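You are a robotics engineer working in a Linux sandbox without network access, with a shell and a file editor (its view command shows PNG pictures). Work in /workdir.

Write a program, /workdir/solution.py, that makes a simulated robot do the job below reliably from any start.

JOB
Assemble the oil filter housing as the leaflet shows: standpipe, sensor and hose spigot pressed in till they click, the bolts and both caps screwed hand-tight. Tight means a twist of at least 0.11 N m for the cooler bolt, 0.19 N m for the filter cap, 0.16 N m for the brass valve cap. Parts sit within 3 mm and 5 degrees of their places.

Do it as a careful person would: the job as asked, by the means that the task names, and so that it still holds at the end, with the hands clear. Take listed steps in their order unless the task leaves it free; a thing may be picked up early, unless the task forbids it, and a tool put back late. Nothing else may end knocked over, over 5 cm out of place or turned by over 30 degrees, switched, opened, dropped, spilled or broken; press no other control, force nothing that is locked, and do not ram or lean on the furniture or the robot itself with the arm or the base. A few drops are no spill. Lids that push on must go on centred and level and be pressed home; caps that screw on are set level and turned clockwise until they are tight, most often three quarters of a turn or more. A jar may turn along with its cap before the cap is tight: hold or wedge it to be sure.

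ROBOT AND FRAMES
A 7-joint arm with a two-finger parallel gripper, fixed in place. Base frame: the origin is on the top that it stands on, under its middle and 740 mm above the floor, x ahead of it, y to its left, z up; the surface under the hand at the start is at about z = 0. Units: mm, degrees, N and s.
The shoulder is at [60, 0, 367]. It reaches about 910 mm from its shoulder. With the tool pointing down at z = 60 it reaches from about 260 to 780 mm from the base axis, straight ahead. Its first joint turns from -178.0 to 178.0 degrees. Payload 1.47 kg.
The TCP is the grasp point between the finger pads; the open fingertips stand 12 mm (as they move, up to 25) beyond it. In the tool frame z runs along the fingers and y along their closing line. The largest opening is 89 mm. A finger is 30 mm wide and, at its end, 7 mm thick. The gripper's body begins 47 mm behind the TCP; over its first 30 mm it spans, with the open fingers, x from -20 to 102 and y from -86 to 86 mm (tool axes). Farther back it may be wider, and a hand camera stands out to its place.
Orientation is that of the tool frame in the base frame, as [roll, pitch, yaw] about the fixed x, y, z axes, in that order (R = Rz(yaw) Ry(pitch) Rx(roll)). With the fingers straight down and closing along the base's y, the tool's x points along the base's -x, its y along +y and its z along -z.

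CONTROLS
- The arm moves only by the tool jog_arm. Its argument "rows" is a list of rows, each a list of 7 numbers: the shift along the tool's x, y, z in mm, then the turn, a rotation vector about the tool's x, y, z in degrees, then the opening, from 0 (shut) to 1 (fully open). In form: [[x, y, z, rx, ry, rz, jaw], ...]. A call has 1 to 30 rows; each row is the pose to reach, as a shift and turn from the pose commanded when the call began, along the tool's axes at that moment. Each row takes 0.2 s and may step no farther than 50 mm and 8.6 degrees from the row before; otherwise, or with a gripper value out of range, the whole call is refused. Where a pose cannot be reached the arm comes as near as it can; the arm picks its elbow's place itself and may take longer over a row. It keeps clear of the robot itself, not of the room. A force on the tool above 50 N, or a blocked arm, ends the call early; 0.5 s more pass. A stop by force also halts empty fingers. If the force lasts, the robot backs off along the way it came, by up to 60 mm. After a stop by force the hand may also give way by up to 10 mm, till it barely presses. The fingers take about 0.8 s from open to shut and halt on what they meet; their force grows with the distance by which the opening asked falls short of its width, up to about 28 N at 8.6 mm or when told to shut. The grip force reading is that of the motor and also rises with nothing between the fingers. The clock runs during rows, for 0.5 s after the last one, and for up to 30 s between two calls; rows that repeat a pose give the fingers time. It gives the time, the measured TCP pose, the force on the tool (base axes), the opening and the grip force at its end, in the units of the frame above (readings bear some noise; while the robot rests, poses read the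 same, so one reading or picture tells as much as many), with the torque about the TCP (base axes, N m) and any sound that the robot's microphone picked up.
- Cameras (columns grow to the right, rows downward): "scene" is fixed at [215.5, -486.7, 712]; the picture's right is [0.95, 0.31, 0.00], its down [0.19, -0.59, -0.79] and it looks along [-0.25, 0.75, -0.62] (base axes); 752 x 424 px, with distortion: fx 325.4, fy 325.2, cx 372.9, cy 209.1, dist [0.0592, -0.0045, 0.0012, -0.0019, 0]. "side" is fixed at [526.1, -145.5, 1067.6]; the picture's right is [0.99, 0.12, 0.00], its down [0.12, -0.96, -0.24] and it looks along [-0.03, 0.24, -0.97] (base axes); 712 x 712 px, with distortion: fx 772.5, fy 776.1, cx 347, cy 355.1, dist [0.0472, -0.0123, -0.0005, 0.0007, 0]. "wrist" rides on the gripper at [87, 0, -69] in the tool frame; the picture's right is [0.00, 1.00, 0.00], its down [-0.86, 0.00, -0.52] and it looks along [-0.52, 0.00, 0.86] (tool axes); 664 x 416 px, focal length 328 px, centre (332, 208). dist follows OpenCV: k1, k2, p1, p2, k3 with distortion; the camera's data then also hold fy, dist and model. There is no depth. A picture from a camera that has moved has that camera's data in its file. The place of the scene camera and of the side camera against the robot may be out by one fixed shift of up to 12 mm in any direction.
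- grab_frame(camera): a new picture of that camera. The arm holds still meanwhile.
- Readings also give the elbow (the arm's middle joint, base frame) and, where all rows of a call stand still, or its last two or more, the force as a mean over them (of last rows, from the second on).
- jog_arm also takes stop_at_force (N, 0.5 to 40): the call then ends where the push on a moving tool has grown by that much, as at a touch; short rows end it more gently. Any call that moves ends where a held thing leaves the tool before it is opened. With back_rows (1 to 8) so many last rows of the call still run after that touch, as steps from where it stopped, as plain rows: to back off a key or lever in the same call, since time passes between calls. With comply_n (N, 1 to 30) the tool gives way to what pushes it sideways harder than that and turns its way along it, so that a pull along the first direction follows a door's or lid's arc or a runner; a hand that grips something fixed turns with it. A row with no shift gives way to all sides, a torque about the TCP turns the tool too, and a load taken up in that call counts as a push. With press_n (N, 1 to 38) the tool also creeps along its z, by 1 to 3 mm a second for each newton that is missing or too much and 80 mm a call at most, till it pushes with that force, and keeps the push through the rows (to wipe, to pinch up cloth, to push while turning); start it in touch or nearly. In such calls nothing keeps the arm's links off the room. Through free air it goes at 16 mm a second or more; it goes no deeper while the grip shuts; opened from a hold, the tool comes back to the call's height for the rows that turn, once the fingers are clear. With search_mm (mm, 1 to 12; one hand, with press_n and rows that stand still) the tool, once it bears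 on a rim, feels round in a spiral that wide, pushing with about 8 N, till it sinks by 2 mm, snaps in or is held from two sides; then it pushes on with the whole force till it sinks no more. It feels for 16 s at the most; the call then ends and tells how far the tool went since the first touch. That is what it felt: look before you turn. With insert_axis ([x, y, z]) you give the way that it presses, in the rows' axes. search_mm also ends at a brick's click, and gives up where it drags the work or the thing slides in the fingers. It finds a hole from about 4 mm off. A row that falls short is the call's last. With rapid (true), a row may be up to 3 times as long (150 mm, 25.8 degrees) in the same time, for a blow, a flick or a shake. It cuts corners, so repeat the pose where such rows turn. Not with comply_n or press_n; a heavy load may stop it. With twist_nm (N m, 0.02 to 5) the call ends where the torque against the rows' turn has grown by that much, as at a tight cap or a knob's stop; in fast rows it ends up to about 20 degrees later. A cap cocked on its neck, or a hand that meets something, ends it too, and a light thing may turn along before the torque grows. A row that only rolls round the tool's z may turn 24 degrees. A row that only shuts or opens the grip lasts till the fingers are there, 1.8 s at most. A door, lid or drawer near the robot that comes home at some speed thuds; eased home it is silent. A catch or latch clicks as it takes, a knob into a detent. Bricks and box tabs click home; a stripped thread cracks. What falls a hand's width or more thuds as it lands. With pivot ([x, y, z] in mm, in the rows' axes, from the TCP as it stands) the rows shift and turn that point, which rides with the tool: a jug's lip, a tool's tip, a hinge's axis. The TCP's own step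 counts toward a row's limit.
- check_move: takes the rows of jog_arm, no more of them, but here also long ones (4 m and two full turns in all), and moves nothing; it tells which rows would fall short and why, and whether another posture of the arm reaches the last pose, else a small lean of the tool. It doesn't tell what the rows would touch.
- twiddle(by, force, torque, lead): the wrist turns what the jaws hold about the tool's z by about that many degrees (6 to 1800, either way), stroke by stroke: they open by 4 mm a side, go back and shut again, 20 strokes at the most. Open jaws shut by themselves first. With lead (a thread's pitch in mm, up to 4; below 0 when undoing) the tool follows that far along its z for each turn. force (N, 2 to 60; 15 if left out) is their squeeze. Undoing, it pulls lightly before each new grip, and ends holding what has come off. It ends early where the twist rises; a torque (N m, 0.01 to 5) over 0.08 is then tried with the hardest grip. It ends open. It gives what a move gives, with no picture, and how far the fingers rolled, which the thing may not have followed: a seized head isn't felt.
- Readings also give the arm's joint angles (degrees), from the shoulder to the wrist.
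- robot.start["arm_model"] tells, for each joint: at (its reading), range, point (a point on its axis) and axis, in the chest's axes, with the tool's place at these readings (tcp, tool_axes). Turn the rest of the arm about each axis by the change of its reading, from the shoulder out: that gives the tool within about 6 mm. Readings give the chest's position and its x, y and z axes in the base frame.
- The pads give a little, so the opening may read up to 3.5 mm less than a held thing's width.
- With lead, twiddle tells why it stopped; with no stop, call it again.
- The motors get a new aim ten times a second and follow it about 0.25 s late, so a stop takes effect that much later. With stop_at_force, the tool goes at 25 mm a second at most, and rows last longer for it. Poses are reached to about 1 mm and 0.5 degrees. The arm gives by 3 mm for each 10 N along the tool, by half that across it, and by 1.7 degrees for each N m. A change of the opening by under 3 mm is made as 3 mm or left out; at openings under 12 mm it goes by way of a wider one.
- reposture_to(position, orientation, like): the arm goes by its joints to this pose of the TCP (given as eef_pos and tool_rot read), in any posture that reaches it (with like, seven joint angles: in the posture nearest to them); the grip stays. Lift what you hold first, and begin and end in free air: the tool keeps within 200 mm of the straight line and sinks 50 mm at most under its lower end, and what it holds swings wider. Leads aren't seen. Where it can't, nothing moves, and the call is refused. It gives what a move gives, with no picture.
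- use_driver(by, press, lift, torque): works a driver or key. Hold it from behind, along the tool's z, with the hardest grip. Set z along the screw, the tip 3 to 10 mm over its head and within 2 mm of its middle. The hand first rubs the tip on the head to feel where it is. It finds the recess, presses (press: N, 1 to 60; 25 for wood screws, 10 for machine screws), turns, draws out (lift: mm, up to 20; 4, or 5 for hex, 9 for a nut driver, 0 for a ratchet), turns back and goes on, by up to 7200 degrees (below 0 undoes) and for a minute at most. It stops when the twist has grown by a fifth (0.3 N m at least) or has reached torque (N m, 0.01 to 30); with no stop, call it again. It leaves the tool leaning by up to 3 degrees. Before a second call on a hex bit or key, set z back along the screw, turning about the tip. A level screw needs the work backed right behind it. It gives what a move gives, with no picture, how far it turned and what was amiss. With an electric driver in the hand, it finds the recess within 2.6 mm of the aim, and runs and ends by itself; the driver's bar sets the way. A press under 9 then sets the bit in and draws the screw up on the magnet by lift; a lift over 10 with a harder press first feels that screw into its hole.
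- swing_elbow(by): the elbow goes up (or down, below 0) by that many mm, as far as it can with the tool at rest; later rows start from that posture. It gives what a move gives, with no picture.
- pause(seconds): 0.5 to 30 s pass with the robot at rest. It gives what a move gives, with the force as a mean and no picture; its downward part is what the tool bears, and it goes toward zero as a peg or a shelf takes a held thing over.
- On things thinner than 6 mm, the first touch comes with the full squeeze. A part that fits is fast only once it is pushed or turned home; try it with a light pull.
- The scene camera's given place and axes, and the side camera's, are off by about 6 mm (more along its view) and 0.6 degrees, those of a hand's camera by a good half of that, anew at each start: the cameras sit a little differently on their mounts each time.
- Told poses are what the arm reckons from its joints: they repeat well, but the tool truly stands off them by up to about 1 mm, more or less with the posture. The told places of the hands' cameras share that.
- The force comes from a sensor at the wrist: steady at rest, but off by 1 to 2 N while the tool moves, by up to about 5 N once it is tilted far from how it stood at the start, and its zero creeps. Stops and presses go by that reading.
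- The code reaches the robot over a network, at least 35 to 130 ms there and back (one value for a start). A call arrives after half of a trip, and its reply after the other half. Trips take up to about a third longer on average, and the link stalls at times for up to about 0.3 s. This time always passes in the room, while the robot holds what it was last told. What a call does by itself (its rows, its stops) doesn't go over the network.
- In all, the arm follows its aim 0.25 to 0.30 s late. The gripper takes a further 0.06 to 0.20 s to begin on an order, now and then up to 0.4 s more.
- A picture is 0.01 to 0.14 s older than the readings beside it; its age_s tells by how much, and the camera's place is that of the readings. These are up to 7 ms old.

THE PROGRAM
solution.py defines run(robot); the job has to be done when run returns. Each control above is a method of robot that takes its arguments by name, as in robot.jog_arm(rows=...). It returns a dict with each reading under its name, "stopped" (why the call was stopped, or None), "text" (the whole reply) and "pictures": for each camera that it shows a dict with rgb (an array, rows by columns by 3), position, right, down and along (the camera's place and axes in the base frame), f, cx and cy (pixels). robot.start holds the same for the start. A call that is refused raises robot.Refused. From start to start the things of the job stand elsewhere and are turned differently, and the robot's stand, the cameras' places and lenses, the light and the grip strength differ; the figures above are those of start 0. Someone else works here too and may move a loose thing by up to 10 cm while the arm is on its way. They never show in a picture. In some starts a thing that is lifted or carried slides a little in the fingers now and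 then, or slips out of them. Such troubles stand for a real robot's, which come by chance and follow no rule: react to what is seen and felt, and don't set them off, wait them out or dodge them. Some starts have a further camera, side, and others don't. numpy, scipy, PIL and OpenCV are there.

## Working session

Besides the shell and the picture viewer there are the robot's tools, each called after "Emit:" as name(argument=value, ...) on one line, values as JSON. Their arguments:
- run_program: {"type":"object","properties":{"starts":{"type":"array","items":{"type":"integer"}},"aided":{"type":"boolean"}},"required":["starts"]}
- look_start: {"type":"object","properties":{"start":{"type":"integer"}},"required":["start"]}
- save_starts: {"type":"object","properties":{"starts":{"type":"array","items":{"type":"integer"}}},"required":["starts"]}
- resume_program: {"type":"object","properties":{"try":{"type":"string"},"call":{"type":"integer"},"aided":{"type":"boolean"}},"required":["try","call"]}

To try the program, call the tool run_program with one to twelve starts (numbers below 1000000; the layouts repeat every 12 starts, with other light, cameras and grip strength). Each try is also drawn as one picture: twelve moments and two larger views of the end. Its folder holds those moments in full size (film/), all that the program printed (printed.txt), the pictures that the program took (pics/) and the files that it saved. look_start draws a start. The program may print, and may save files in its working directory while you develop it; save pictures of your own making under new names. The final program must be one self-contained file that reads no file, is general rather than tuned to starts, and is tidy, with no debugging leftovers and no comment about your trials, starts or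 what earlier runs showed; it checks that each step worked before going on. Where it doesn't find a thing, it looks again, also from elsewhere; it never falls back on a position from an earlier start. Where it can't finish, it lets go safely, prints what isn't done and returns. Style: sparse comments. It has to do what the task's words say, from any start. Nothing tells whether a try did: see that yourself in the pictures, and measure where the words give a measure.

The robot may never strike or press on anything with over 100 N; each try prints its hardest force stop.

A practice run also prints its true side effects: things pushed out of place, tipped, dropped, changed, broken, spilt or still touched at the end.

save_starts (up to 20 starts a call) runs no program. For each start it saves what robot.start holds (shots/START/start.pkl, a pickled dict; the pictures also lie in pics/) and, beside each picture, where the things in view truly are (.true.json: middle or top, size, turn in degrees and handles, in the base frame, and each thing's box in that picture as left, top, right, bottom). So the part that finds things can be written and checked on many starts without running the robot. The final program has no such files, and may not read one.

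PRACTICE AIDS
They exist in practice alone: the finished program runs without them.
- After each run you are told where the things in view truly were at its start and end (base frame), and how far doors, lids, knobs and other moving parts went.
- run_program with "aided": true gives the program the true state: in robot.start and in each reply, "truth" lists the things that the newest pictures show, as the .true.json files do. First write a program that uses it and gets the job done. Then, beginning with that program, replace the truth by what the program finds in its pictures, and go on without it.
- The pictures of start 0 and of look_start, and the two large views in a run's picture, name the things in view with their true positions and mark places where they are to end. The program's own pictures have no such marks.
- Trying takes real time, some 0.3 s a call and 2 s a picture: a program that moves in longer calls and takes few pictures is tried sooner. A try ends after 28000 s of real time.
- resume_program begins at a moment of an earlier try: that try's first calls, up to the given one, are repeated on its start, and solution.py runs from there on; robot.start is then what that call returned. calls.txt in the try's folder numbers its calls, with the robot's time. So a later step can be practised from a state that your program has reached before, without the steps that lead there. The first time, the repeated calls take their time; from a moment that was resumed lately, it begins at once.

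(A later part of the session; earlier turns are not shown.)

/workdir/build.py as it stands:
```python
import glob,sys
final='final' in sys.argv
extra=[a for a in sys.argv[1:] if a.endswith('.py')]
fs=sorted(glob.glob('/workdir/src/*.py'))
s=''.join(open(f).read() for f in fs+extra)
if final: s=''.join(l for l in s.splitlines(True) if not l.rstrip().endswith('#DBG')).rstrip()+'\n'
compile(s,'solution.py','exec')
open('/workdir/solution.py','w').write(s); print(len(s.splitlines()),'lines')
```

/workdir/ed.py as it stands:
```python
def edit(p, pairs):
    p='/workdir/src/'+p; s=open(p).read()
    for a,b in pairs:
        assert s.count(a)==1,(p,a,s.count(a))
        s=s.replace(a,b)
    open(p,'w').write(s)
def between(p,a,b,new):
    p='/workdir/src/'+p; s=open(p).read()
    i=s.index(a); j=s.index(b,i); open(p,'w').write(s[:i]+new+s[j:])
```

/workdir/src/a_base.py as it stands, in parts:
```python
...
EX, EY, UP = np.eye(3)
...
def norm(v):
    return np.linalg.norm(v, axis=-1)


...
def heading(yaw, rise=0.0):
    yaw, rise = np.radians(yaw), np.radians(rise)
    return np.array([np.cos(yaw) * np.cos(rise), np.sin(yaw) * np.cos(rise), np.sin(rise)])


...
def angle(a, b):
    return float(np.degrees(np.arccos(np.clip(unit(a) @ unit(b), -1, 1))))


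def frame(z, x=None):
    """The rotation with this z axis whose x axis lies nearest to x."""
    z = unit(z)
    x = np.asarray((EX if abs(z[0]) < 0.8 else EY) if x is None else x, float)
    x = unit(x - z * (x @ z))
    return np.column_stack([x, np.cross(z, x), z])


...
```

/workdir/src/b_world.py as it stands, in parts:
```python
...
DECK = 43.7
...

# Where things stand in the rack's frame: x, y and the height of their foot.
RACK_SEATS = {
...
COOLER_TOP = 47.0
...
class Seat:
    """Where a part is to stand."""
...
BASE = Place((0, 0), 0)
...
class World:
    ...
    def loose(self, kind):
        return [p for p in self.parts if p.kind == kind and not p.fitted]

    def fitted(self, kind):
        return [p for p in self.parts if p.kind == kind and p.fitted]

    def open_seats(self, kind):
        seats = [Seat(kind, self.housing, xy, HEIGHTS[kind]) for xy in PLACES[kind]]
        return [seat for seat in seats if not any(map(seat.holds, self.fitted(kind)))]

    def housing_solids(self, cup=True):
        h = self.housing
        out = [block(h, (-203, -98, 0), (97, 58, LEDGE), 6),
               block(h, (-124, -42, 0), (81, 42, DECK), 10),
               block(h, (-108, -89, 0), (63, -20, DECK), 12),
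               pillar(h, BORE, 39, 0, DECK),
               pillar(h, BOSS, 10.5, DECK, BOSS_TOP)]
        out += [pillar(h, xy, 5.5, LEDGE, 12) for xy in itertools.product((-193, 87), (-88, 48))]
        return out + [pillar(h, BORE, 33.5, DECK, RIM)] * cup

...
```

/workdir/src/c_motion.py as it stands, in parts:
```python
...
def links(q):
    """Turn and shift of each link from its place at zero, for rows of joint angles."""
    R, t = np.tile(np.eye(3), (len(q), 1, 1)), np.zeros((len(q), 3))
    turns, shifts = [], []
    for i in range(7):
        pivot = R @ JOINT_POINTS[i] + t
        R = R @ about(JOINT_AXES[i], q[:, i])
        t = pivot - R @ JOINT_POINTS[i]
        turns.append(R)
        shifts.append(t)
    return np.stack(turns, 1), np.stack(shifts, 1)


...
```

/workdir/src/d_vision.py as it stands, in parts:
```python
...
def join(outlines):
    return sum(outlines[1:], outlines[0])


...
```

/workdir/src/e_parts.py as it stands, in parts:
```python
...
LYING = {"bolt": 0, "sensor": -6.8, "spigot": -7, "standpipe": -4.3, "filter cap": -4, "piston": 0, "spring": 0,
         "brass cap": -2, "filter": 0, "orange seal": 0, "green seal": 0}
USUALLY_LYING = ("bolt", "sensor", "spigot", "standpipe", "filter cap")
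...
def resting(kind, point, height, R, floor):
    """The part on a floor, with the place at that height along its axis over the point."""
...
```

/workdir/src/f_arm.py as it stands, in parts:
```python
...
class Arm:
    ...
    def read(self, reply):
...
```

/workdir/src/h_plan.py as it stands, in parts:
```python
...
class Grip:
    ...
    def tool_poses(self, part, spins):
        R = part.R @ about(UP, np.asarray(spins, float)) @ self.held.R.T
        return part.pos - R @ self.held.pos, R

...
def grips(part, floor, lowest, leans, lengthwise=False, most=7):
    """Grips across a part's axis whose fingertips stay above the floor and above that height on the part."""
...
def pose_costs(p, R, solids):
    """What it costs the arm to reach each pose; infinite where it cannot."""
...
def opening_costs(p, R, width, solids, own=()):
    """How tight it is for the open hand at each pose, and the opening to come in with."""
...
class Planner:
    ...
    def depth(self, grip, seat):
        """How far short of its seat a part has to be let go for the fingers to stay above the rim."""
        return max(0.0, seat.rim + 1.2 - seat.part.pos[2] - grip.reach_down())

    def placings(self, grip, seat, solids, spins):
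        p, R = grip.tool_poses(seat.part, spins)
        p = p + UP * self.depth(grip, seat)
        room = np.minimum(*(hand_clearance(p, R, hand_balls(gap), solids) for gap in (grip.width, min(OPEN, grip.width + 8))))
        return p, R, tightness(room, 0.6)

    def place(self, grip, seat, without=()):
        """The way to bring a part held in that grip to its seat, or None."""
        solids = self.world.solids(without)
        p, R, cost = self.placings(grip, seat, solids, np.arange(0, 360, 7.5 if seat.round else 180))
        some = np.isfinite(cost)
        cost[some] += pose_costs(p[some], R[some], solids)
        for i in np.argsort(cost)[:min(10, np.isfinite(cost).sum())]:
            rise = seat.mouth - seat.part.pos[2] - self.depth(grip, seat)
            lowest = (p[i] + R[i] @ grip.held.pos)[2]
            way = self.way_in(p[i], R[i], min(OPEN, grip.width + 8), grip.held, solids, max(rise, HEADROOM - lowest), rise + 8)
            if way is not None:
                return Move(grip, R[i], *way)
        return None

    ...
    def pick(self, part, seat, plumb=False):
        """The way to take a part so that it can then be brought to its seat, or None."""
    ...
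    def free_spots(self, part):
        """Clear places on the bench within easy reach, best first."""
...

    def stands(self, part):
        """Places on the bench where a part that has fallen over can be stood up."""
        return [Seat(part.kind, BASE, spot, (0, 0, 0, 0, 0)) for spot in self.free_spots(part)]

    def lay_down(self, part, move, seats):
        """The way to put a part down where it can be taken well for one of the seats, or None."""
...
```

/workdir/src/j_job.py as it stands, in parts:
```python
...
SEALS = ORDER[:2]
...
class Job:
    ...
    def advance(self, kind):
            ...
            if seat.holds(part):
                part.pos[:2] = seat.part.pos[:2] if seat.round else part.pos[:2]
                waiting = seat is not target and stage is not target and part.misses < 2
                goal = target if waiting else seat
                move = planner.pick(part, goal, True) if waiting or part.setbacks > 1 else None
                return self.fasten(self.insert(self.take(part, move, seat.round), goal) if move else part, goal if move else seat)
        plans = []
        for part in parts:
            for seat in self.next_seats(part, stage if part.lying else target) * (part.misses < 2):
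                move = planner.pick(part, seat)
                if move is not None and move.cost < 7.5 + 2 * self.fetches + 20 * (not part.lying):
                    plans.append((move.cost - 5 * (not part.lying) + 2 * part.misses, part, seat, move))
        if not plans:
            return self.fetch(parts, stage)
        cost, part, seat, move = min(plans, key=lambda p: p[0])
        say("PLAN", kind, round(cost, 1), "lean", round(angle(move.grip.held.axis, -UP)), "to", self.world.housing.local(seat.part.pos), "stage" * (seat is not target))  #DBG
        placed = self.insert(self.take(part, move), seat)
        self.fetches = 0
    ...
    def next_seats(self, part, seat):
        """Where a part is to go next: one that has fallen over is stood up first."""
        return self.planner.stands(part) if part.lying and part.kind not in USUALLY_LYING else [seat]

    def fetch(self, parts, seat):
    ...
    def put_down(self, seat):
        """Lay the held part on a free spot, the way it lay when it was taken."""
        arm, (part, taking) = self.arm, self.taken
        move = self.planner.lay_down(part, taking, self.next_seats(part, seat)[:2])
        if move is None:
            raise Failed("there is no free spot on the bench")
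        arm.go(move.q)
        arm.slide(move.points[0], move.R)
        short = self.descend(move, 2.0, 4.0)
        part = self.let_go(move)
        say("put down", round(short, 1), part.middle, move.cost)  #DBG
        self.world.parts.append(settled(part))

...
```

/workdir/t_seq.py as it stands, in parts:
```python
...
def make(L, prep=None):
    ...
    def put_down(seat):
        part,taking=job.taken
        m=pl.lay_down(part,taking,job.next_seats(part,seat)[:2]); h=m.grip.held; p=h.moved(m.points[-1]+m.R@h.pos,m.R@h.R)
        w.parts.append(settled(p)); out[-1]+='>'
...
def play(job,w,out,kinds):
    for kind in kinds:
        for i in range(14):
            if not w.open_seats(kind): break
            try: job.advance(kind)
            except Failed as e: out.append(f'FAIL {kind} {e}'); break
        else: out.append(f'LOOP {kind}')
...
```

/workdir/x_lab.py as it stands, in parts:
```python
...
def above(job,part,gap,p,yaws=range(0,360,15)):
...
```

```bash
cd /workdir && export OMP_NUM_THREADS=1 && cat > t_tmp.py <<'EOF'
exec(open('/workdir/t_odd.py').read().split("def case")[0])
job,w,out=make(11); pl=job.planner
for kind in ('orange seal','green seal','piston','spring','brass cap','filter'):
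    spot=pl.free_spots(w.loose(kind)[0])[0]
    part=resting(kind,spot,7,frame(heading(30,LYING[kind]),UP),0)
    solids=w.solids()
    for name,seat in [('seat',s) for s in w.open_seats(kind)]+[('bench',pl.stands(part)[0])]+[('rack',Seat(kind,w.rack,xy,(26,26,0,26,0))) for xy in ((81,-10),(81,168),(-12,130),(174,78))]:
        free=seat.rim+1.2-seat.part.pos[2]
        row=[]
        for g in grips(part,0,(free-seat.least,free),(48,55,62,69,76,83,90,94,98),most=2):
            p,R,c=pl.placings(g,seat,solids,np.arange(0,360,15)); some=np.isfinite(c)
            a=(c[some]+pose_costs(p[some],R[some],solids)).min() if some.any() else -1
            row.append(f'{angle(g.held.axis,-UP):.0f}:{g.cost:.1f}/{some.sum()}/{a:.1f}')
        print(kind,name,' '.join(row))
EOF
python3 t_tmp.py
```

```text
orange seal seat 76:4.4/7/1.3 83:3.2/1/3.0 83:4.6/1/3.0 90:1.9/0/-1.0 90:3.3/0/-1.0 94:2.0/0/-1.0 94:3.0/0/-1.0 98:2.0/0/-1.0 98:3.1/0/-1.0
orange seal seat 76:4.4/5/inf 83:3.2/3/inf 83:4.6/2/inf 90:1.9/0/-1.0 90:3.3/0/-1.0 94:2.0/0/-1.0 94:3.0/0/-1.0 98:2.0/0/-1.0 98:3.1/0/-1.0
orange seal bench 76:4.0/0/-1.0 83:2.9/0/-1.0 83:4.1/0/-1.0 90:1.6/0/-1.0 90:2.4/0/-1.0 94:1.6/0/-1.0 94:2.6/0/-1.0 98:1.8/0/-1.0 98:2.5/0/-1.0
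orange seal rack 76:4.0/0/-1.0 83:2.9/0/-1.0 83:4.1/0/-1.0 90:1.6/0/-1.0 90:2.4/0/-1.0 94:1.6/0/-1.0 94:2.6/0/-1.0 98:1.8/0/-1.0 98:2.5/0/-1.0
orange seal rack 76:4.0/2/inf 83:2.9/0/-1.0 83:4.1/0/-1.0 90:1.6/0/-1.0 90:2.4/0/-1.0 94:1.6/0/-1.0 94:2.6/0/-1.0 98:1.8/0/-1.0 98:2.5/0/-1.0
orange seal rack 76:4.0/2/inf 83:2.9/0/-1.0 83:4.1/0/-1.0 90:1.6/0/-1.0 90:2.4/0/-1.0 94:1.6/0/-1.0 94:2.6/0/-1.0 98:1.8/0/-1.0 98:2.5/0/-1.0
orange seal rack 76:4.0/6/inf 83:2.9/0/-1.0 83:4.1/0/-1.0 90:1.6/0/-1.0 90:2.4/0/-1.0 94:1.6/0/-1.0 94:2.6/0/-1.0 98:1.8/0/-1.0 98:2.5/0/-1.0
green seal seat 83:3.6/5/2.1 90:2.2/0/-1.0 90:3.8/0/-1.0 94:2.2/0/-1.0 94:3.3/0/-1.0 98:2.4/0/-1.0 98:3.5/0/-1.0
green seal seat 83:3.6/1/inf 90:2.2/0/-1.0 90:3.8/0/-1.0 94:2.2/0/-1.0 94:3.3/0/-1.0 98:2.4/0/-1.0 98:3.5/0/-1.0
green seal bench 83:3.3/0/-1.0 90:1.8/0/-1.0 90:3.0/0/-1.0 94:2.0/0/-1.0 94:2.7/0/-1.0 98:2.0/0/-1.0 98:2.9/0/-1.0
green seal rack 83:3.3/0/-1.0 90:1.8/0/-1.0 90:3.0/0/-1.0 94:2.0/0/-1.0 94:2.7/0/-1.0 98:2.0/0/-1.0 98:2.9/0/-1.0
green seal rack 83:3.3/0/-1.0 90:1.8/0/-1.0 90:3.0/0/-1.0 94:2.0/0/-1.0 94:2.7/0/-1.0 98:2.0/0/-1.0 98:2.9/0/-1.0
green seal rack 83:3.3/0/-1.0 90:1.8/0/-1.0 90:3.0/0/-1.0 94:2.0/0/-1.0 94:2.7/0/-1.0 98:2.0/0/-1.0 98:2.9/0/-1.0
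green seal rack 83:3.3/0/-1.0 90:1.8/0/-1.0 90:3.0/0/-1.0 94:2.0/0/-1.0 94:2.7/0/-1.0 98:2.0/0/-1.0 98:2.9/0/-1.0
piston seat 83:4.6/9/1.4 90:2.9/7/2.6 94:3.1/0/-1.0 98:3.1/0/-1.0
piston bench 83:2.9/0/-1.0 83:3.7/0/-1.0 90:1.5/0/-1.0 90:2.3/0/-1.0 94:1.9/0/-1.0 94:2.4/0/-1.0 98:2.1/0/-1.0 98:2.7/0/-1.0
piston rack 83:2.9/0/-1.0 83:3.7/0/-1.0 90:1.5/0/-1.0 90:2.3/0/-1.0 94:1.9/0/-1.0 94:2.4/0/-1.0 98:2.1/0/-1.0 98:2.7/0/-1.0
piston rack 83:2.9/0/-1.0 83:3.7/0/-1.0 90:1.5/0/-1.0 90:2.3/0/-1.0 94:1.9/0/-1.0 94:2.4/0/-1.0 98:2.1/0/-1.0 98:2.7/0/-1.0
piston rack 83:2.9/0/-1.0 83:3.7/0/-1.0 90:1.5/0/-1.0 90:2.3/0/-1.0 94:1.9/0/-1.0 94:2.4/0/-1.0 98:2.1/0/-1.0 98:2.7/0/-1.0
piston rack 83:2.9/0/-1.0 83:3.7/0/-1.0 90:1.5/0/-1.0 90:2.3/0/-1.0 94:1.9/0/-1.0 94:2.4/0/-1.0 98:2.1/0/-1.0 98:2.7/0/-1.0
spring seat 83:3.3/10/0.9 83:4.1/10/0.8 90:1.5/8/1.4 90:2.2/9/1.2 94:1.9/7/2.8 94:2.5/7/2.5 98:2.3/0/-1.0 98:2.7/6/inf
spring bench 83:3.6/0/-1.0 83:4.4/0/-1.0 90:1.7/0/-1.0 90:2.5/0/-1.0 94:2.1/0/-1.0 94:2.6/0/-1.0 98:2.3/0/-1.0 98:2.9/0/-1.0
spring rack 83:3.6/0/-1.0 83:4.4/0/-1.0 90:1.7/0/-1.0 90:2.5/0/-1.0 94:2.1/0/-1.0 94:2.6/0/-1.0 98:2.3/0/-1.0 98:2.9/0/-1.0
spring rack 83:3.6/0/-1.0 83:4.4/0/-1.0 90:1.7/0/-1.0 90:2.5/0/-1.0 94:2.1/0/-1.0 94:2.6/0/-1.0 98:2.3/0/-1.0 98:2.9/0/-1.0
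spring rack 83:3.6/0/-1.0 83:4.4/0/-1.0 90:1.7/0/-1.0 90:2.5/0/-1.0 94:2.1/0/-1.0 94:2.6/0/-1.0 98:2.3/0/-1.0 98:2.9/0/-1.0
spring rack 83:3.6/0/-1.0 83:4.4/0/-1.0 90:1.7/0/-1.0 90:2.5/0/-1.0 94:2.1/0/-1.0 94:2.6/0/-1.0 98:2.3/0/-1.0 98:2.9/0/-1.0
brass cap seat 48:1.8/24/0.5 48:2.7/24/0.5 55:2.1/24/0.6 55:3.2/24/0.6 62:2.1/22/0.7 62:2.9/24/0.7 69:2.1/20/0.8 69:2.5/20/0.7 76:1.6/17/0.8 76:2.1/18/0.8 83:1.1/10/0.9 83:1.3/10/0.9 90:0.4/7/1.6 90:0.6/9/1.2 94:0.5/6/2.9 94:0.6/7/2.4 98:0.8/6/inf 98:0.8/6/inf
brass cap bench 48:1.8/24/0.6 48:2.7/24/0.6 55:2.1/24/0.7 55:3.2/24/0.7 62:2.1/22/0.9 62:2.9/23/0.8 69:2.1/19/1.0 69:2.5/21/0.9 76:1.6/0/-1.0 76:2.1/0/-1.0 83:1.1/0/-1.0 83:1.3/0/-1.0 90:0.4/0/-1.0 90:0.6/0/-1.0 94:0.5/0/-1.0 94:0.6/0/-1.0 98:0.8/0/-1.0 98:0.8/0/-1.0
brass cap rack 48:1.8/13/0.3 48:2.7/24/0.2 55:2.1/15/0.5 55:3.2/24/0.5 62:2.1/14/0.7 62:2.9/24/0.4 69:2.1/11/2.1 69:2.5/23/0.5 76:1.6/3/2.9 76:2.1/13/1.4 83:1.1/1/5.4 83:1.3/5/1.9 90:0.4/0/-1.0 90:0.6/0/-1.0 94:0.5/0/-1.0 94:0.6/0/-1.0 98:0.8/0/-1.0 98:0.8/0/-1.0
brass cap rack 48:1.8/4/0.6 48:2.7/4/0.5 55:2.1/5/0.6 55:3.2/4/0.6 62:2.1/4/1.3 62:2.9/5/1.2 69:2.1/2/1.5 69:2.5/3/1.3 76:1.6/2/3.1 76:2.1/3/2.8 83:1.1/1/inf 83:1.3/2/inf 90:0.4/0/-1.0 90:0.6/0/-1.0 94:0.5/0/-1.0 94:0.6/0/-1.0 98:0.8/0/-1.0 98:0.8/0/-1.0
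brass cap rack 48:1.8/16/0.3 48:2.7/20/0.3 55:2.1/16/0.4 55:3.2/21/0.3 62:2.1/15/0.4 62:2.9/20/0.4 69:2.1/7/inf 69:2.5/12/0.5 76:1.6/4/inf 76:2.1/8/2.5 83:1.1/2/inf 83:1.3/3/inf 90:0.4/0/-1.0 90:0.6/0/-1.0 94:0.5/0/-1.0 94:0.6/0/-1.0 98:0.8/0/-1.0 98:0.8/0/-1.0
brass cap rack 48:1.8/19/0.3 48:2.7/24/0.3 55:2.1/18/0.5 55:3.2/22/0.2 62:2.1/16/1.0 62:2.9/20/0.4 69:2.1/11/0.8 69:2.5/19/0.6 76:1.6/8/inf 76:2.1/13/7.4 83:1.1/6/inf 83:1.3/9/inf 90:0.4/0/-1.0 90:0.6/0/-1.0 94:0.5/0/-1.0 94:0.6/0/-1.0 98:0.8/0/-1.0 98:0.8/0/-1.0
filter seat 48:0.3/24/0.9 48:0.7/24/0.5 55:0.3/24/0.8 55:0.5/24/0.6 62:0.2/22/1.0 62:0.4/22/0.7 69:0.2/17/1.2 69:0.4/20/0.7 76:0.2/17/1.4 76:0.4/17/0.8 83:0.2/12/1.7 83:0.4/17/0.9 90:0.2/5/2.9 90:0.3/6/2.3 94:0.1/3/5.3 94:0.3/4/2.9 98:0.1/0/-1.0 98:0.3/4/5.3
filter bench 48:0.1/24/0.6 48:0.2/24/0.6 55:0.0/24/0.8 55:0.2/24/1.0 62:0.0/24/0.9 62:0.2/24/1.0 69:0.0/24/1.0 69:0.2/24/0.9 76:0.0/0/-1.0 76:0.2/0/-1.0 83:0.0/0/-1.0 83:0.1/0/-1.0 90:0.0/0/-1.0 90:0.2/0/-1.0 94:0.0/0/-1.0 94:0.2/0/-1.0 98:0.0/0/-1.0 98:0.1/0/-1.0
filter rack 48:0.1/13/0.1 48:0.2/24/0.1 55:0.0/24/0.4 55:0.2/7/0.7 62:0.0/24/0.6 62:0.2/7/2.1 69:0.0/23/0.7 69:0.2/24/0.4 76:0.0/8/1.5 76:0.2/0/-1.0 83:0.0/5/2.0 83:0.1/0/-1.0 90:0.0/0/-1.0 90:0.2/0/-1.0 94:0.0/0/-1.0 94:0.2/0/-1.0 98:0.0/0/-1.0 98:0.1/0/-1.0
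filter rack 48:0.1/6/0.5 48:0.2/8/0.5 55:0.0/6/0.6 55:0.2/6/0.8 62:0.0/6/1.1 62:0.2/5/1.4 69:0.0/3/0.9 69:0.2/7/1.5 76:0.0/2/2.5 76:0.2/2/2.9 83:0.0/1/inf 83:0.1/1/inf 90:0.0/0/-1.0 90:0.2/0/-1.0 94:0.0/0/-1.0 94:0.2/0/-1.0 98:0.0/0/-1.0 98:0.1/0/-1.0
filter rack 48:0.1/10/0.4 48:0.2/24/0.3 55:0.0/9/0.8 55:0.2/3/1.7 62:0.0/14/1.0 62:0.2/2/inf 69:0.0/5/2.3 69:0.2/21/0.4 76:0.0/6/2.9 76:0.2/0/-1.0 83:0.0/3/inf 83:0.1/0/-1.0 90:0.0/0/-1.0 90:0.2/0/-1.0 94:0.0/0/-1.0 94:0.2/0/-1.0 98:0.0/0/-1.0 98:0.1/0/-1.0
filter rack 48:0.1/20/0.3 48:0.2/24/0.1 55:0.0/22/0.3 55:0.2/10/0.8 62:0.0/20/0.5 62:0.2/8/1.5 69:0.0/17/0.9 69:0.2/20/0.5 76:0.0/9/inf 76:0.2/3/inf 83:0.0/9/inf 83:0.1/2/inf 90:0.0/0/-1.0 90:0.2/0/-1.0 94:0.0/0/-1.0 94:0.2/0/-1.0 98:0.0/0/-1.0 98:0.1/0/-1.0
```

```bash
cd /workdir && export OMP_NUM_THREADS=1 && python3 - <<'EOF'
from ed import *
edit('h_plan.py',[('''    def stands(self, part):
        """Places on the bench where a part that has fallen over can be stood up."""
        return [Seat(part.kind, BASE, spot, (0, 0, 0, 0, 0)) for spot in self.free_spots(part)]

''','')])
edit('b_world.py',[('''# Where things stand in the rack's frame''','''# Level places on the housing's deck.
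SPARE = [(12, -73), (67, 0), (0, 29), (-53, -73)]

# Where things stand in the rack's frame'''),
('''    def housing_solids(self''','''    def stands(self, kind):
        """Free places on the deck where a part can be stood."""
        seats = [Seat(kind, self.housing, xy, (DECK, DECK, 0, DECK, 0)) for xy in SPARE]
        return [seat for seat in seats if all(norm(p.middle - seat.part.middle) > 28 for p in self.parts)]

    def housing_solids(self''')])
edit('j_job.py',[('''        """Where a part is to go next: one that has fallen over is stood up first."""
        return self.planner.stands(part) if part.lying and part.kind not in USUALLY_LYING else [seat]
''','''        """Where a part is to go next: a seal that has fallen over is stood up first."""
        return self.world.stands(part.kind) if part.lying and part.kind in SEALS else [seat]
'''),
('''            for seat in self.next_seats(part, stage if part.lying else target) * (part.misses < 2):
''','''            for seat in self.next_seats(part, stage if part.lying else target) if part.misses < 2 else ():
'''),
("self.next_seats(part, seat)[:2])","self.next_seats(part, seat))")])
EOF
sed -i 's/for i in range(14):/for i in range(7):/; s/job.next_seats(part,seat)\[:2\]/job.next_seats(part,seat)/' t_seq.py; sed -i 's/for i in range(7):/for i in range(14 if len(kinds)>1 else 6):/' t_seq.py; time timeout 550 python3 t_odd.py orange_seal green_seal piston spring brass_cap filter | cut -c1-200
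```

```text
0 orange seal rise 0 at [-175.  -50.   18.] (220s) oraal:3> oraal:2> DRAG orange seal [-24.16 -17.78   0.  ] tilt 0 oraal:2> oraal:2> DRAG orange seal [-24.16 -17.78   0.  ] tilt 0 LOOP orange seal
2 orange seal rise 0 at [ 123. -110.   11.] (271s) oraal:2> oraal:2> DRAG orange seal [-29.98   1.07   0.  ] tilt 0 oraal:2> oraal:2> DRAG orange seal [-29.98   1.07   0.  ] tilt 0 LOOP orange seal
4 orange seal rise 0 at [186.  84.  36.] (253s) oraal:2> oraal:2> DRAG orange seal [-25.82  15.27   0.  ] tilt 0 oraal:2> oraal:2> DRAG orange seal [-25.82  15.27   0.  ] tilt 0 LOOP orange seal
6 orange seal rise 0 at [165.  54.  36.] (240s) oraal:2> oraal:2> DRAG orange seal [-28.27  10.04   0.  ] tilt 0 oraal:2> oraal:2> DRAG orange seal [-28.27  10.04   0.  ] tilt 0 LOOP orange seal
real	9m10.015s
user	0m0.351s
sys	0m0.044s
```

```bash
cd /workdir && export OMP_NUM_THREADS=1 && pkill -f t_odd.py; cat > t_tmp.py <<'EOF'
exec(open('/workdir/t_odd.py').read().split("def case")[0])
for L in (0,11):
  job,w,out=make(L); pl=job.planner
  for kind in ('orange seal','green seal'):
    spot=pl.free_spots(w.loose(kind)[0])[0]
    part=resting(kind,spot,7,frame(heading(30,LYING[kind]),UP),0)
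    solids=w.solids()
    for name,seat in [('stand',s) for s in w.stands(kind)]:
        free=seat.rim+1.2-seat.part.pos[2]
        row=[]
        for g in grips(part,0,(free-seat.least,free),(48,55,62,69,76,83,90),most=2):
            p,R,c=pl.placings(g,seat,solids,np.arange(0,360,15)); some=np.isfinite(c)
            a=(c[some]+pose_costs(p[some],R[some],solids)).min() if some.any() else -1
            p,R=g.tool_poses(part,(0,180)); oc=opening_costs(p,R,g.width,solids)[0]
            row.append(f'{angle(g.held.axis,-UP):.0f}:{g.cost:.1f}/{some.sum()}/{a:.1f}/{oc.min():.1f}/{bool(pl.place(g,seat))}')
        t=time.time(); m=pl.pick(part,seat)
        print(kind,name,' '.join(row),m and m.cost,round(time.time()-t,1))
EOF
python3 t_tmp.py
```

```text
orange seal stand 76:4.0/10/1.0/0.5/False 83:2.9/6/1.1/0.5/False 83:4.1/7/0.8/0.3/False 90:1.6/0/-1.0/0.6/False 90:2.4/4/2.5/0.6/False None 0.6
orange seal stand 76:4.0/13/0.7/0.5/False 83:2.9/5/1.2/0.5/False 83:4.1/5/0.7/0.3/False 90:1.6/0/-1.0/0.6/False 90:2.4/4/2.5/0.6/False None 0.5
orange seal stand 76:4.0/10/inf/0.5/False 83:2.9/4/inf/0.5/False 83:4.1/5/inf/0.3/False 90:1.6/0/-1.0/0.6/False 90:2.4/3/inf/0.6/False None 0.1
orange seal stand 76:4.0/4/1.2/0.5/False 83:2.9/0/-1.0/0.5/False 83:4.1/1/inf/0.3/False 90:1.6/0/-1.0/0.6/False 90:2.4/1/inf/0.6/False None 0.2
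green seal stand 83:3.3/6/1.1/0.6/False 90:1.8/0/-1.0/0.6/False 90:3.0/4/3.1/0.3/False None 0.2
green seal stand 83:3.3/5/1.2/0.6/False 90:1.8/0/-1.0/0.6/False 90:3.0/4/3.0/0.3/False None 0.2
green seal stand 83:3.3/4/inf/0.6/False 90:1.8/0/-1.0/0.6/False 90:3.0/2/inf/0.3/False None 0.1
green seal stand 83:3.3/0/-1.0/0.6/False 90:1.8/0/-1.0/0.6/False 90:3.0/1/inf/0.3/False None 0.1
orange seal stand 76:4.0/8/0.9/0.5/False 83:2.9/4/2.0/0.5/False 83:4.1/4/1.7/0.3/False 90:1.6/0/-1.0/0.6/False 90:2.4/4/3.4/0.6/False None 0.6
orange seal stand 76:4.0/11/1.5/0.5/False 83:2.9/4/inf/0.5/False 83:4.1/4/inf/0.3/False 90:1.6/0/-1.0/0.6/False 90:2.4/3/inf/0.6/False None 0.2
orange seal stand 76:4.0/5/inf/0.5/False 83:2.9/2/inf/0.5/False 83:4.1/3/inf/0.3/False 90:1.6/0/-1.0/0.6/False 90:2.4/1/inf/0.6/False None 0.1
orange seal stand 76:4.0/7/1.0/0.5/False 83:2.9/4/1.5/0.5/False 83:4.1/6/1.1/0.3/False 90:1.6/0/-1.0/0.6/False 90:2.4/6/2.8/0.6/False None 0.7
green seal stand 83:3.3/4/2.0/0.6/False 90:1.8/0/-1.0/0.6/False 90:3.0/4/4.0/0.3/False None 0.2
green seal stand 83:3.3/3/inf/0.6/False 90:1.8/0/-1.0/0.6/False 90:3.0/3/inf/0.3/False None 0.1
green seal stand 83:3.3/2/inf/0.6/False 90:1.8/0/-1.0/0.6/False 90:3.0/1/inf/0.3/False None 0.1
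green seal stand 83:3.3/5/1.4/0.6/False 90:1.8/0/-1.0/0.6/False 90:3.0/5/3.3/0.3/False None 0.3
```

```bash
cd /workdir && export OMP_NUM_THREADS=1 && python3 - <<'EOF'
from ed import *
edit('h_plan.py',[("            rise = seat.mouth - seat.part.pos[2] - self.depth(grip, seat)\n","            rise = max(0.0, seat.mouth - seat.part.pos[2] - self.depth(grip, seat))\n")])
EOF
time timeout 400 python3 t_odd.py orange_seal green_seal piston spring brass_cap filter | cut -c1-200
```

```text
0 orange seal rise 0 at [-175.  -50.   18.] (1s) oraal:6^ oraal:4(p2)
2 orange seal rise 0 at [ 123. -110.   11.] (1s) oraal:7^ oraal:4(p2)
4 orange seal rise 0 at [186.  84.  36.] (1s) oraal:5^ oraal:4(p2)
6 orange seal rise 0 at [165.  54.  36.] (1s) oraal:5^ oraal:4(p2)
8 orange seal rise 0 at [207. -13.  36.] (1s) oraal:5^ oraal:4(p2)
10 orange seal rise 0 at [-85. -28.  54.] (1s) oraal:6^ oraal:4(p2)
0 green seal rise 0 at [ 304. -149.    8.] (1s) greal:7^ greal:3(p2)
2 green seal rise 0 at [ 108. -215.    9.] (1s) greal:5^ greal:3(p2)
4 green seal rise 0 at [ 13. -79.  52.] (1s) greal:5^ greal:3(p2)
6 green seal rise 0 at [-47. -76.  52.] (1s) greal:6^ greal:3(p2)
8 green seal rise 0 at [ -17. -114.    8.] (5s) greal:4> greal:5^ greal:3(p2)
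10 green seal rise 0 at [-195.  -38.   16.] (5s) greal:4> greal:6^ greal:4(p2)
0 piston rise 0 at [-33. 116.   7.] (0s) pison:7(n1,a360)
2 piston rise 0 at [250. -88.  33.] (0s) pison:6(n1,a360)
4 piston rise 0 at [ 33. 116.   7.] (1s) pison:2> pison:6(n1,a360)
6 piston rise 0 at [199.  29.  33.] (1s) pison:6(n3,a360)
8 piston rise 0 at [  15. -159.    7.] (10s) pison:2> pison:2> DRAG piston [-26.26  14.5    0.  ] tilt 0 pison:2> pison:2> DRAG piston [-26.26  14.5    0.  ] tilt 0 LOOP piston
10 piston rise 0 at [-55. -16.  60.] (4s) pison:3> pison:7(n3,a360)
0 spring rise 0 at [-33. 116.   6.] (1s) sprng:5(n1,a360)
2 spring rise 0 at [250. -88.  32.] (1s) sprng:4(n1,a360)
4 spring rise 0 at [ 33. 116.   6.] (2s) sprng:3> sprng:5(n1,a360)
6 spring rise 0 at [199.  29.  32.] (1s) sprng:5(n3,a360)
8 spring rise 0 at [  15. -159.    6.] (1s) sprng:6(n3,a360)
10 spring rise 0 at [-55. -16.  59.] (3s) sprng:5> sprng:5(n4,a360)
0 brass cap rise -2 at [ 255. -122.   14.] (1s) braap:3(s1,j-20,a360)
2 brass cap rise -2 at [-244. -173.   14.] (1s) braap:5(s1,j-21,a360)
4 brass cap rise -2 at [ 256. -155.   14.] (1s) braap:3(s1,j-22,a360)
6 brass cap rise -2 at [ 160. -169.   14.] (1s) braap:3(s3,j-22,a360)
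8 brass cap rise -2 at [157.  53.  40.] (1s) braap:3(s3,j-5,a360)
10 brass cap rise -2 at [-162.   97.   14.] (0s) braap:3(s7,j6,a70)
0 filter rise 0 at [-33. 116.  24.] (1s) filer:4(p1)
2 filter rise 0 at [250. -88.  50.] (1s) filer:1(p1)
4 filter rise 0 at [ 33. 116.  24.] (4s) filer:1> filer:1(p1)
6 filter rise 0 at [199.  29.  49.] (1s) filer:2(p2)
8 filter rise 0 at [  15. -159.   24.] (1s) filer:4(p4)
10 filter rise 0 at [-238.  -84.   23.] (1s) FAIL filter the part is out of the hand's reach
real	0m29.512s
user	0m56.480s
sys	0m0.383s
```

```bash
cd /workdir && export OMP_NUM_THREADS=1 && python3 - <<'EOF'
from ed import *
edit('b_world.py',[('''        """Free places on the deck where a part can be stood."""
        seats = [Seat(kind, self.housing, xy, (DECK, DECK, 0, DECK, 0)) for xy in SPARE]
''','''        """Free places, on the deck or else on the cooler, where a part can be stood."""
        if self.fitted("cooler"):
            top = DECK + COOLER_TOP
            return [Seat(kind, self.housing, (0, 0), (top, top, 0, top, 0))]
        seats = [Seat(kind, self.housing, xy, (DECK, DECK, 0, DECK, 0)) for xy in SPARE]
''')])
edit('j_job.py',[('''a seal that has fallen over is stood up first."""
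        return self.world.stands(part.kind) if part.lying and part.kind in SEALS else [seat]
''','''one that has fallen over is stood up first."""
        return self.world.stands(part.kind) if part.lying and part.kind not in USUALLY_LYING else [seat]
''')])
EOF
time timeout 400 python3 t_odd.py piston spring brass_cap filter | cut -c1-200
```

```text
0 piston rise 0 at [-33. 116.   7.] (1s) pison:5^ pison:3(n1,a360)
2 piston rise 0 at [250. -88.  33.] (1s) pison:3^ pison:3(n1,a360)
4 piston rise 0 at [ 33. 116.   7.] (2s) pison:3> pison:4^ pison:3(n1,a360)
6 piston rise 0 at [199.  29.  33.] (1s) pison:4^ pison:4(n3,a360)
8 piston rise 0 at [  15. -159.    7.] (1s) pison:4^ pison:4(n3,a360)
10 piston rise 0 at [-55. -16.  60.] (2s) pison:3> pison:4^ pison:5(n3,a360)
0 spring rise 0 at [-33. 116.   6.] (1s) sprng:5^ sprng:1(n1,a360)
2 spring rise 0 at [250. -88.  32.] (1s) sprng:4^ sprng:1(n1,a360)
4 spring rise 0 at [ 33. 116.   6.] (2s) sprng:3> sprng:5^ sprng:1(n1,a360)
6 spring rise 0 at [199.  29.  32.] (1s) sprng:5^ sprng:2(n3,a360)
8 spring rise 0 at [  15. -159.    6.] (1s) sprng:4^ sprng:2(n3,a360)
10 spring rise 0 at [-55. -16.  59.] (3s) sprng:6> sprng:4^ sprng:3(n4,a360)
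0 brass cap rise -2 at [ 255. -122.   14.] (1s) braap:3^ braap:0(s1,j-20,a360)
2 brass cap rise -2 at [-244. -173.   14.] (1s) braap:5^ braap:0(s1,j-21,a360)
4 brass cap rise -2 at [ 256. -155.   14.] (1s) braap:3^ braap:0(s1,j-22,a360)
6 brass cap rise -2 at [ 160. -169.   14.] (1s) braap:2^ braap:1(s3,j-22,a360)
8 brass cap rise -2 at [157.  53.  40.] (1s) braap:2^ braap:1(s3,j-5,a360)
10 brass cap rise -2 at [-162.   97.   14.] (1s) braap:2^ braap:1(s7,j6,a70)
0 filter rise 0 at [-33. 116.  24.] (1s) filer:1^ filer:1(p1)
2 filter rise 0 at [250. -88.  50.] (1s) filer:1^ filer:1(p1)
4 filter rise 0 at [ 33. 116.  24.] (1s) filer:1^ filer:1(p1)
6 filter rise 0 at [199.  29.  49.] (1s) filer:1^ filer:1(p2)
8 filter rise 0 at [  15. -159.   24.] (1s) filer:1^ filer:2(p4)
10 filter rise 0 at [-238.  -84.   23.] (1s) FAIL filter the part is out of the hand's reach
real	0m14.420s
user	0m28.046s
sys	0m0.200s
```

```bash
cd /workdir && export OMP_NUM_THREADS=1 && python3 build.py && rm -f resume.txt
python3 -m pyflakes solution.py 2>/dev/null | head; free -m; df -h /workdir | tail -1
```

```text
2660 lines
               total        used        free      shared  buff/cache   available
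Mem:            3984         374        3546          13         303        3610
Swap:              0           0           0
/dev/vda        252G  5.0G   77G   7% /
```

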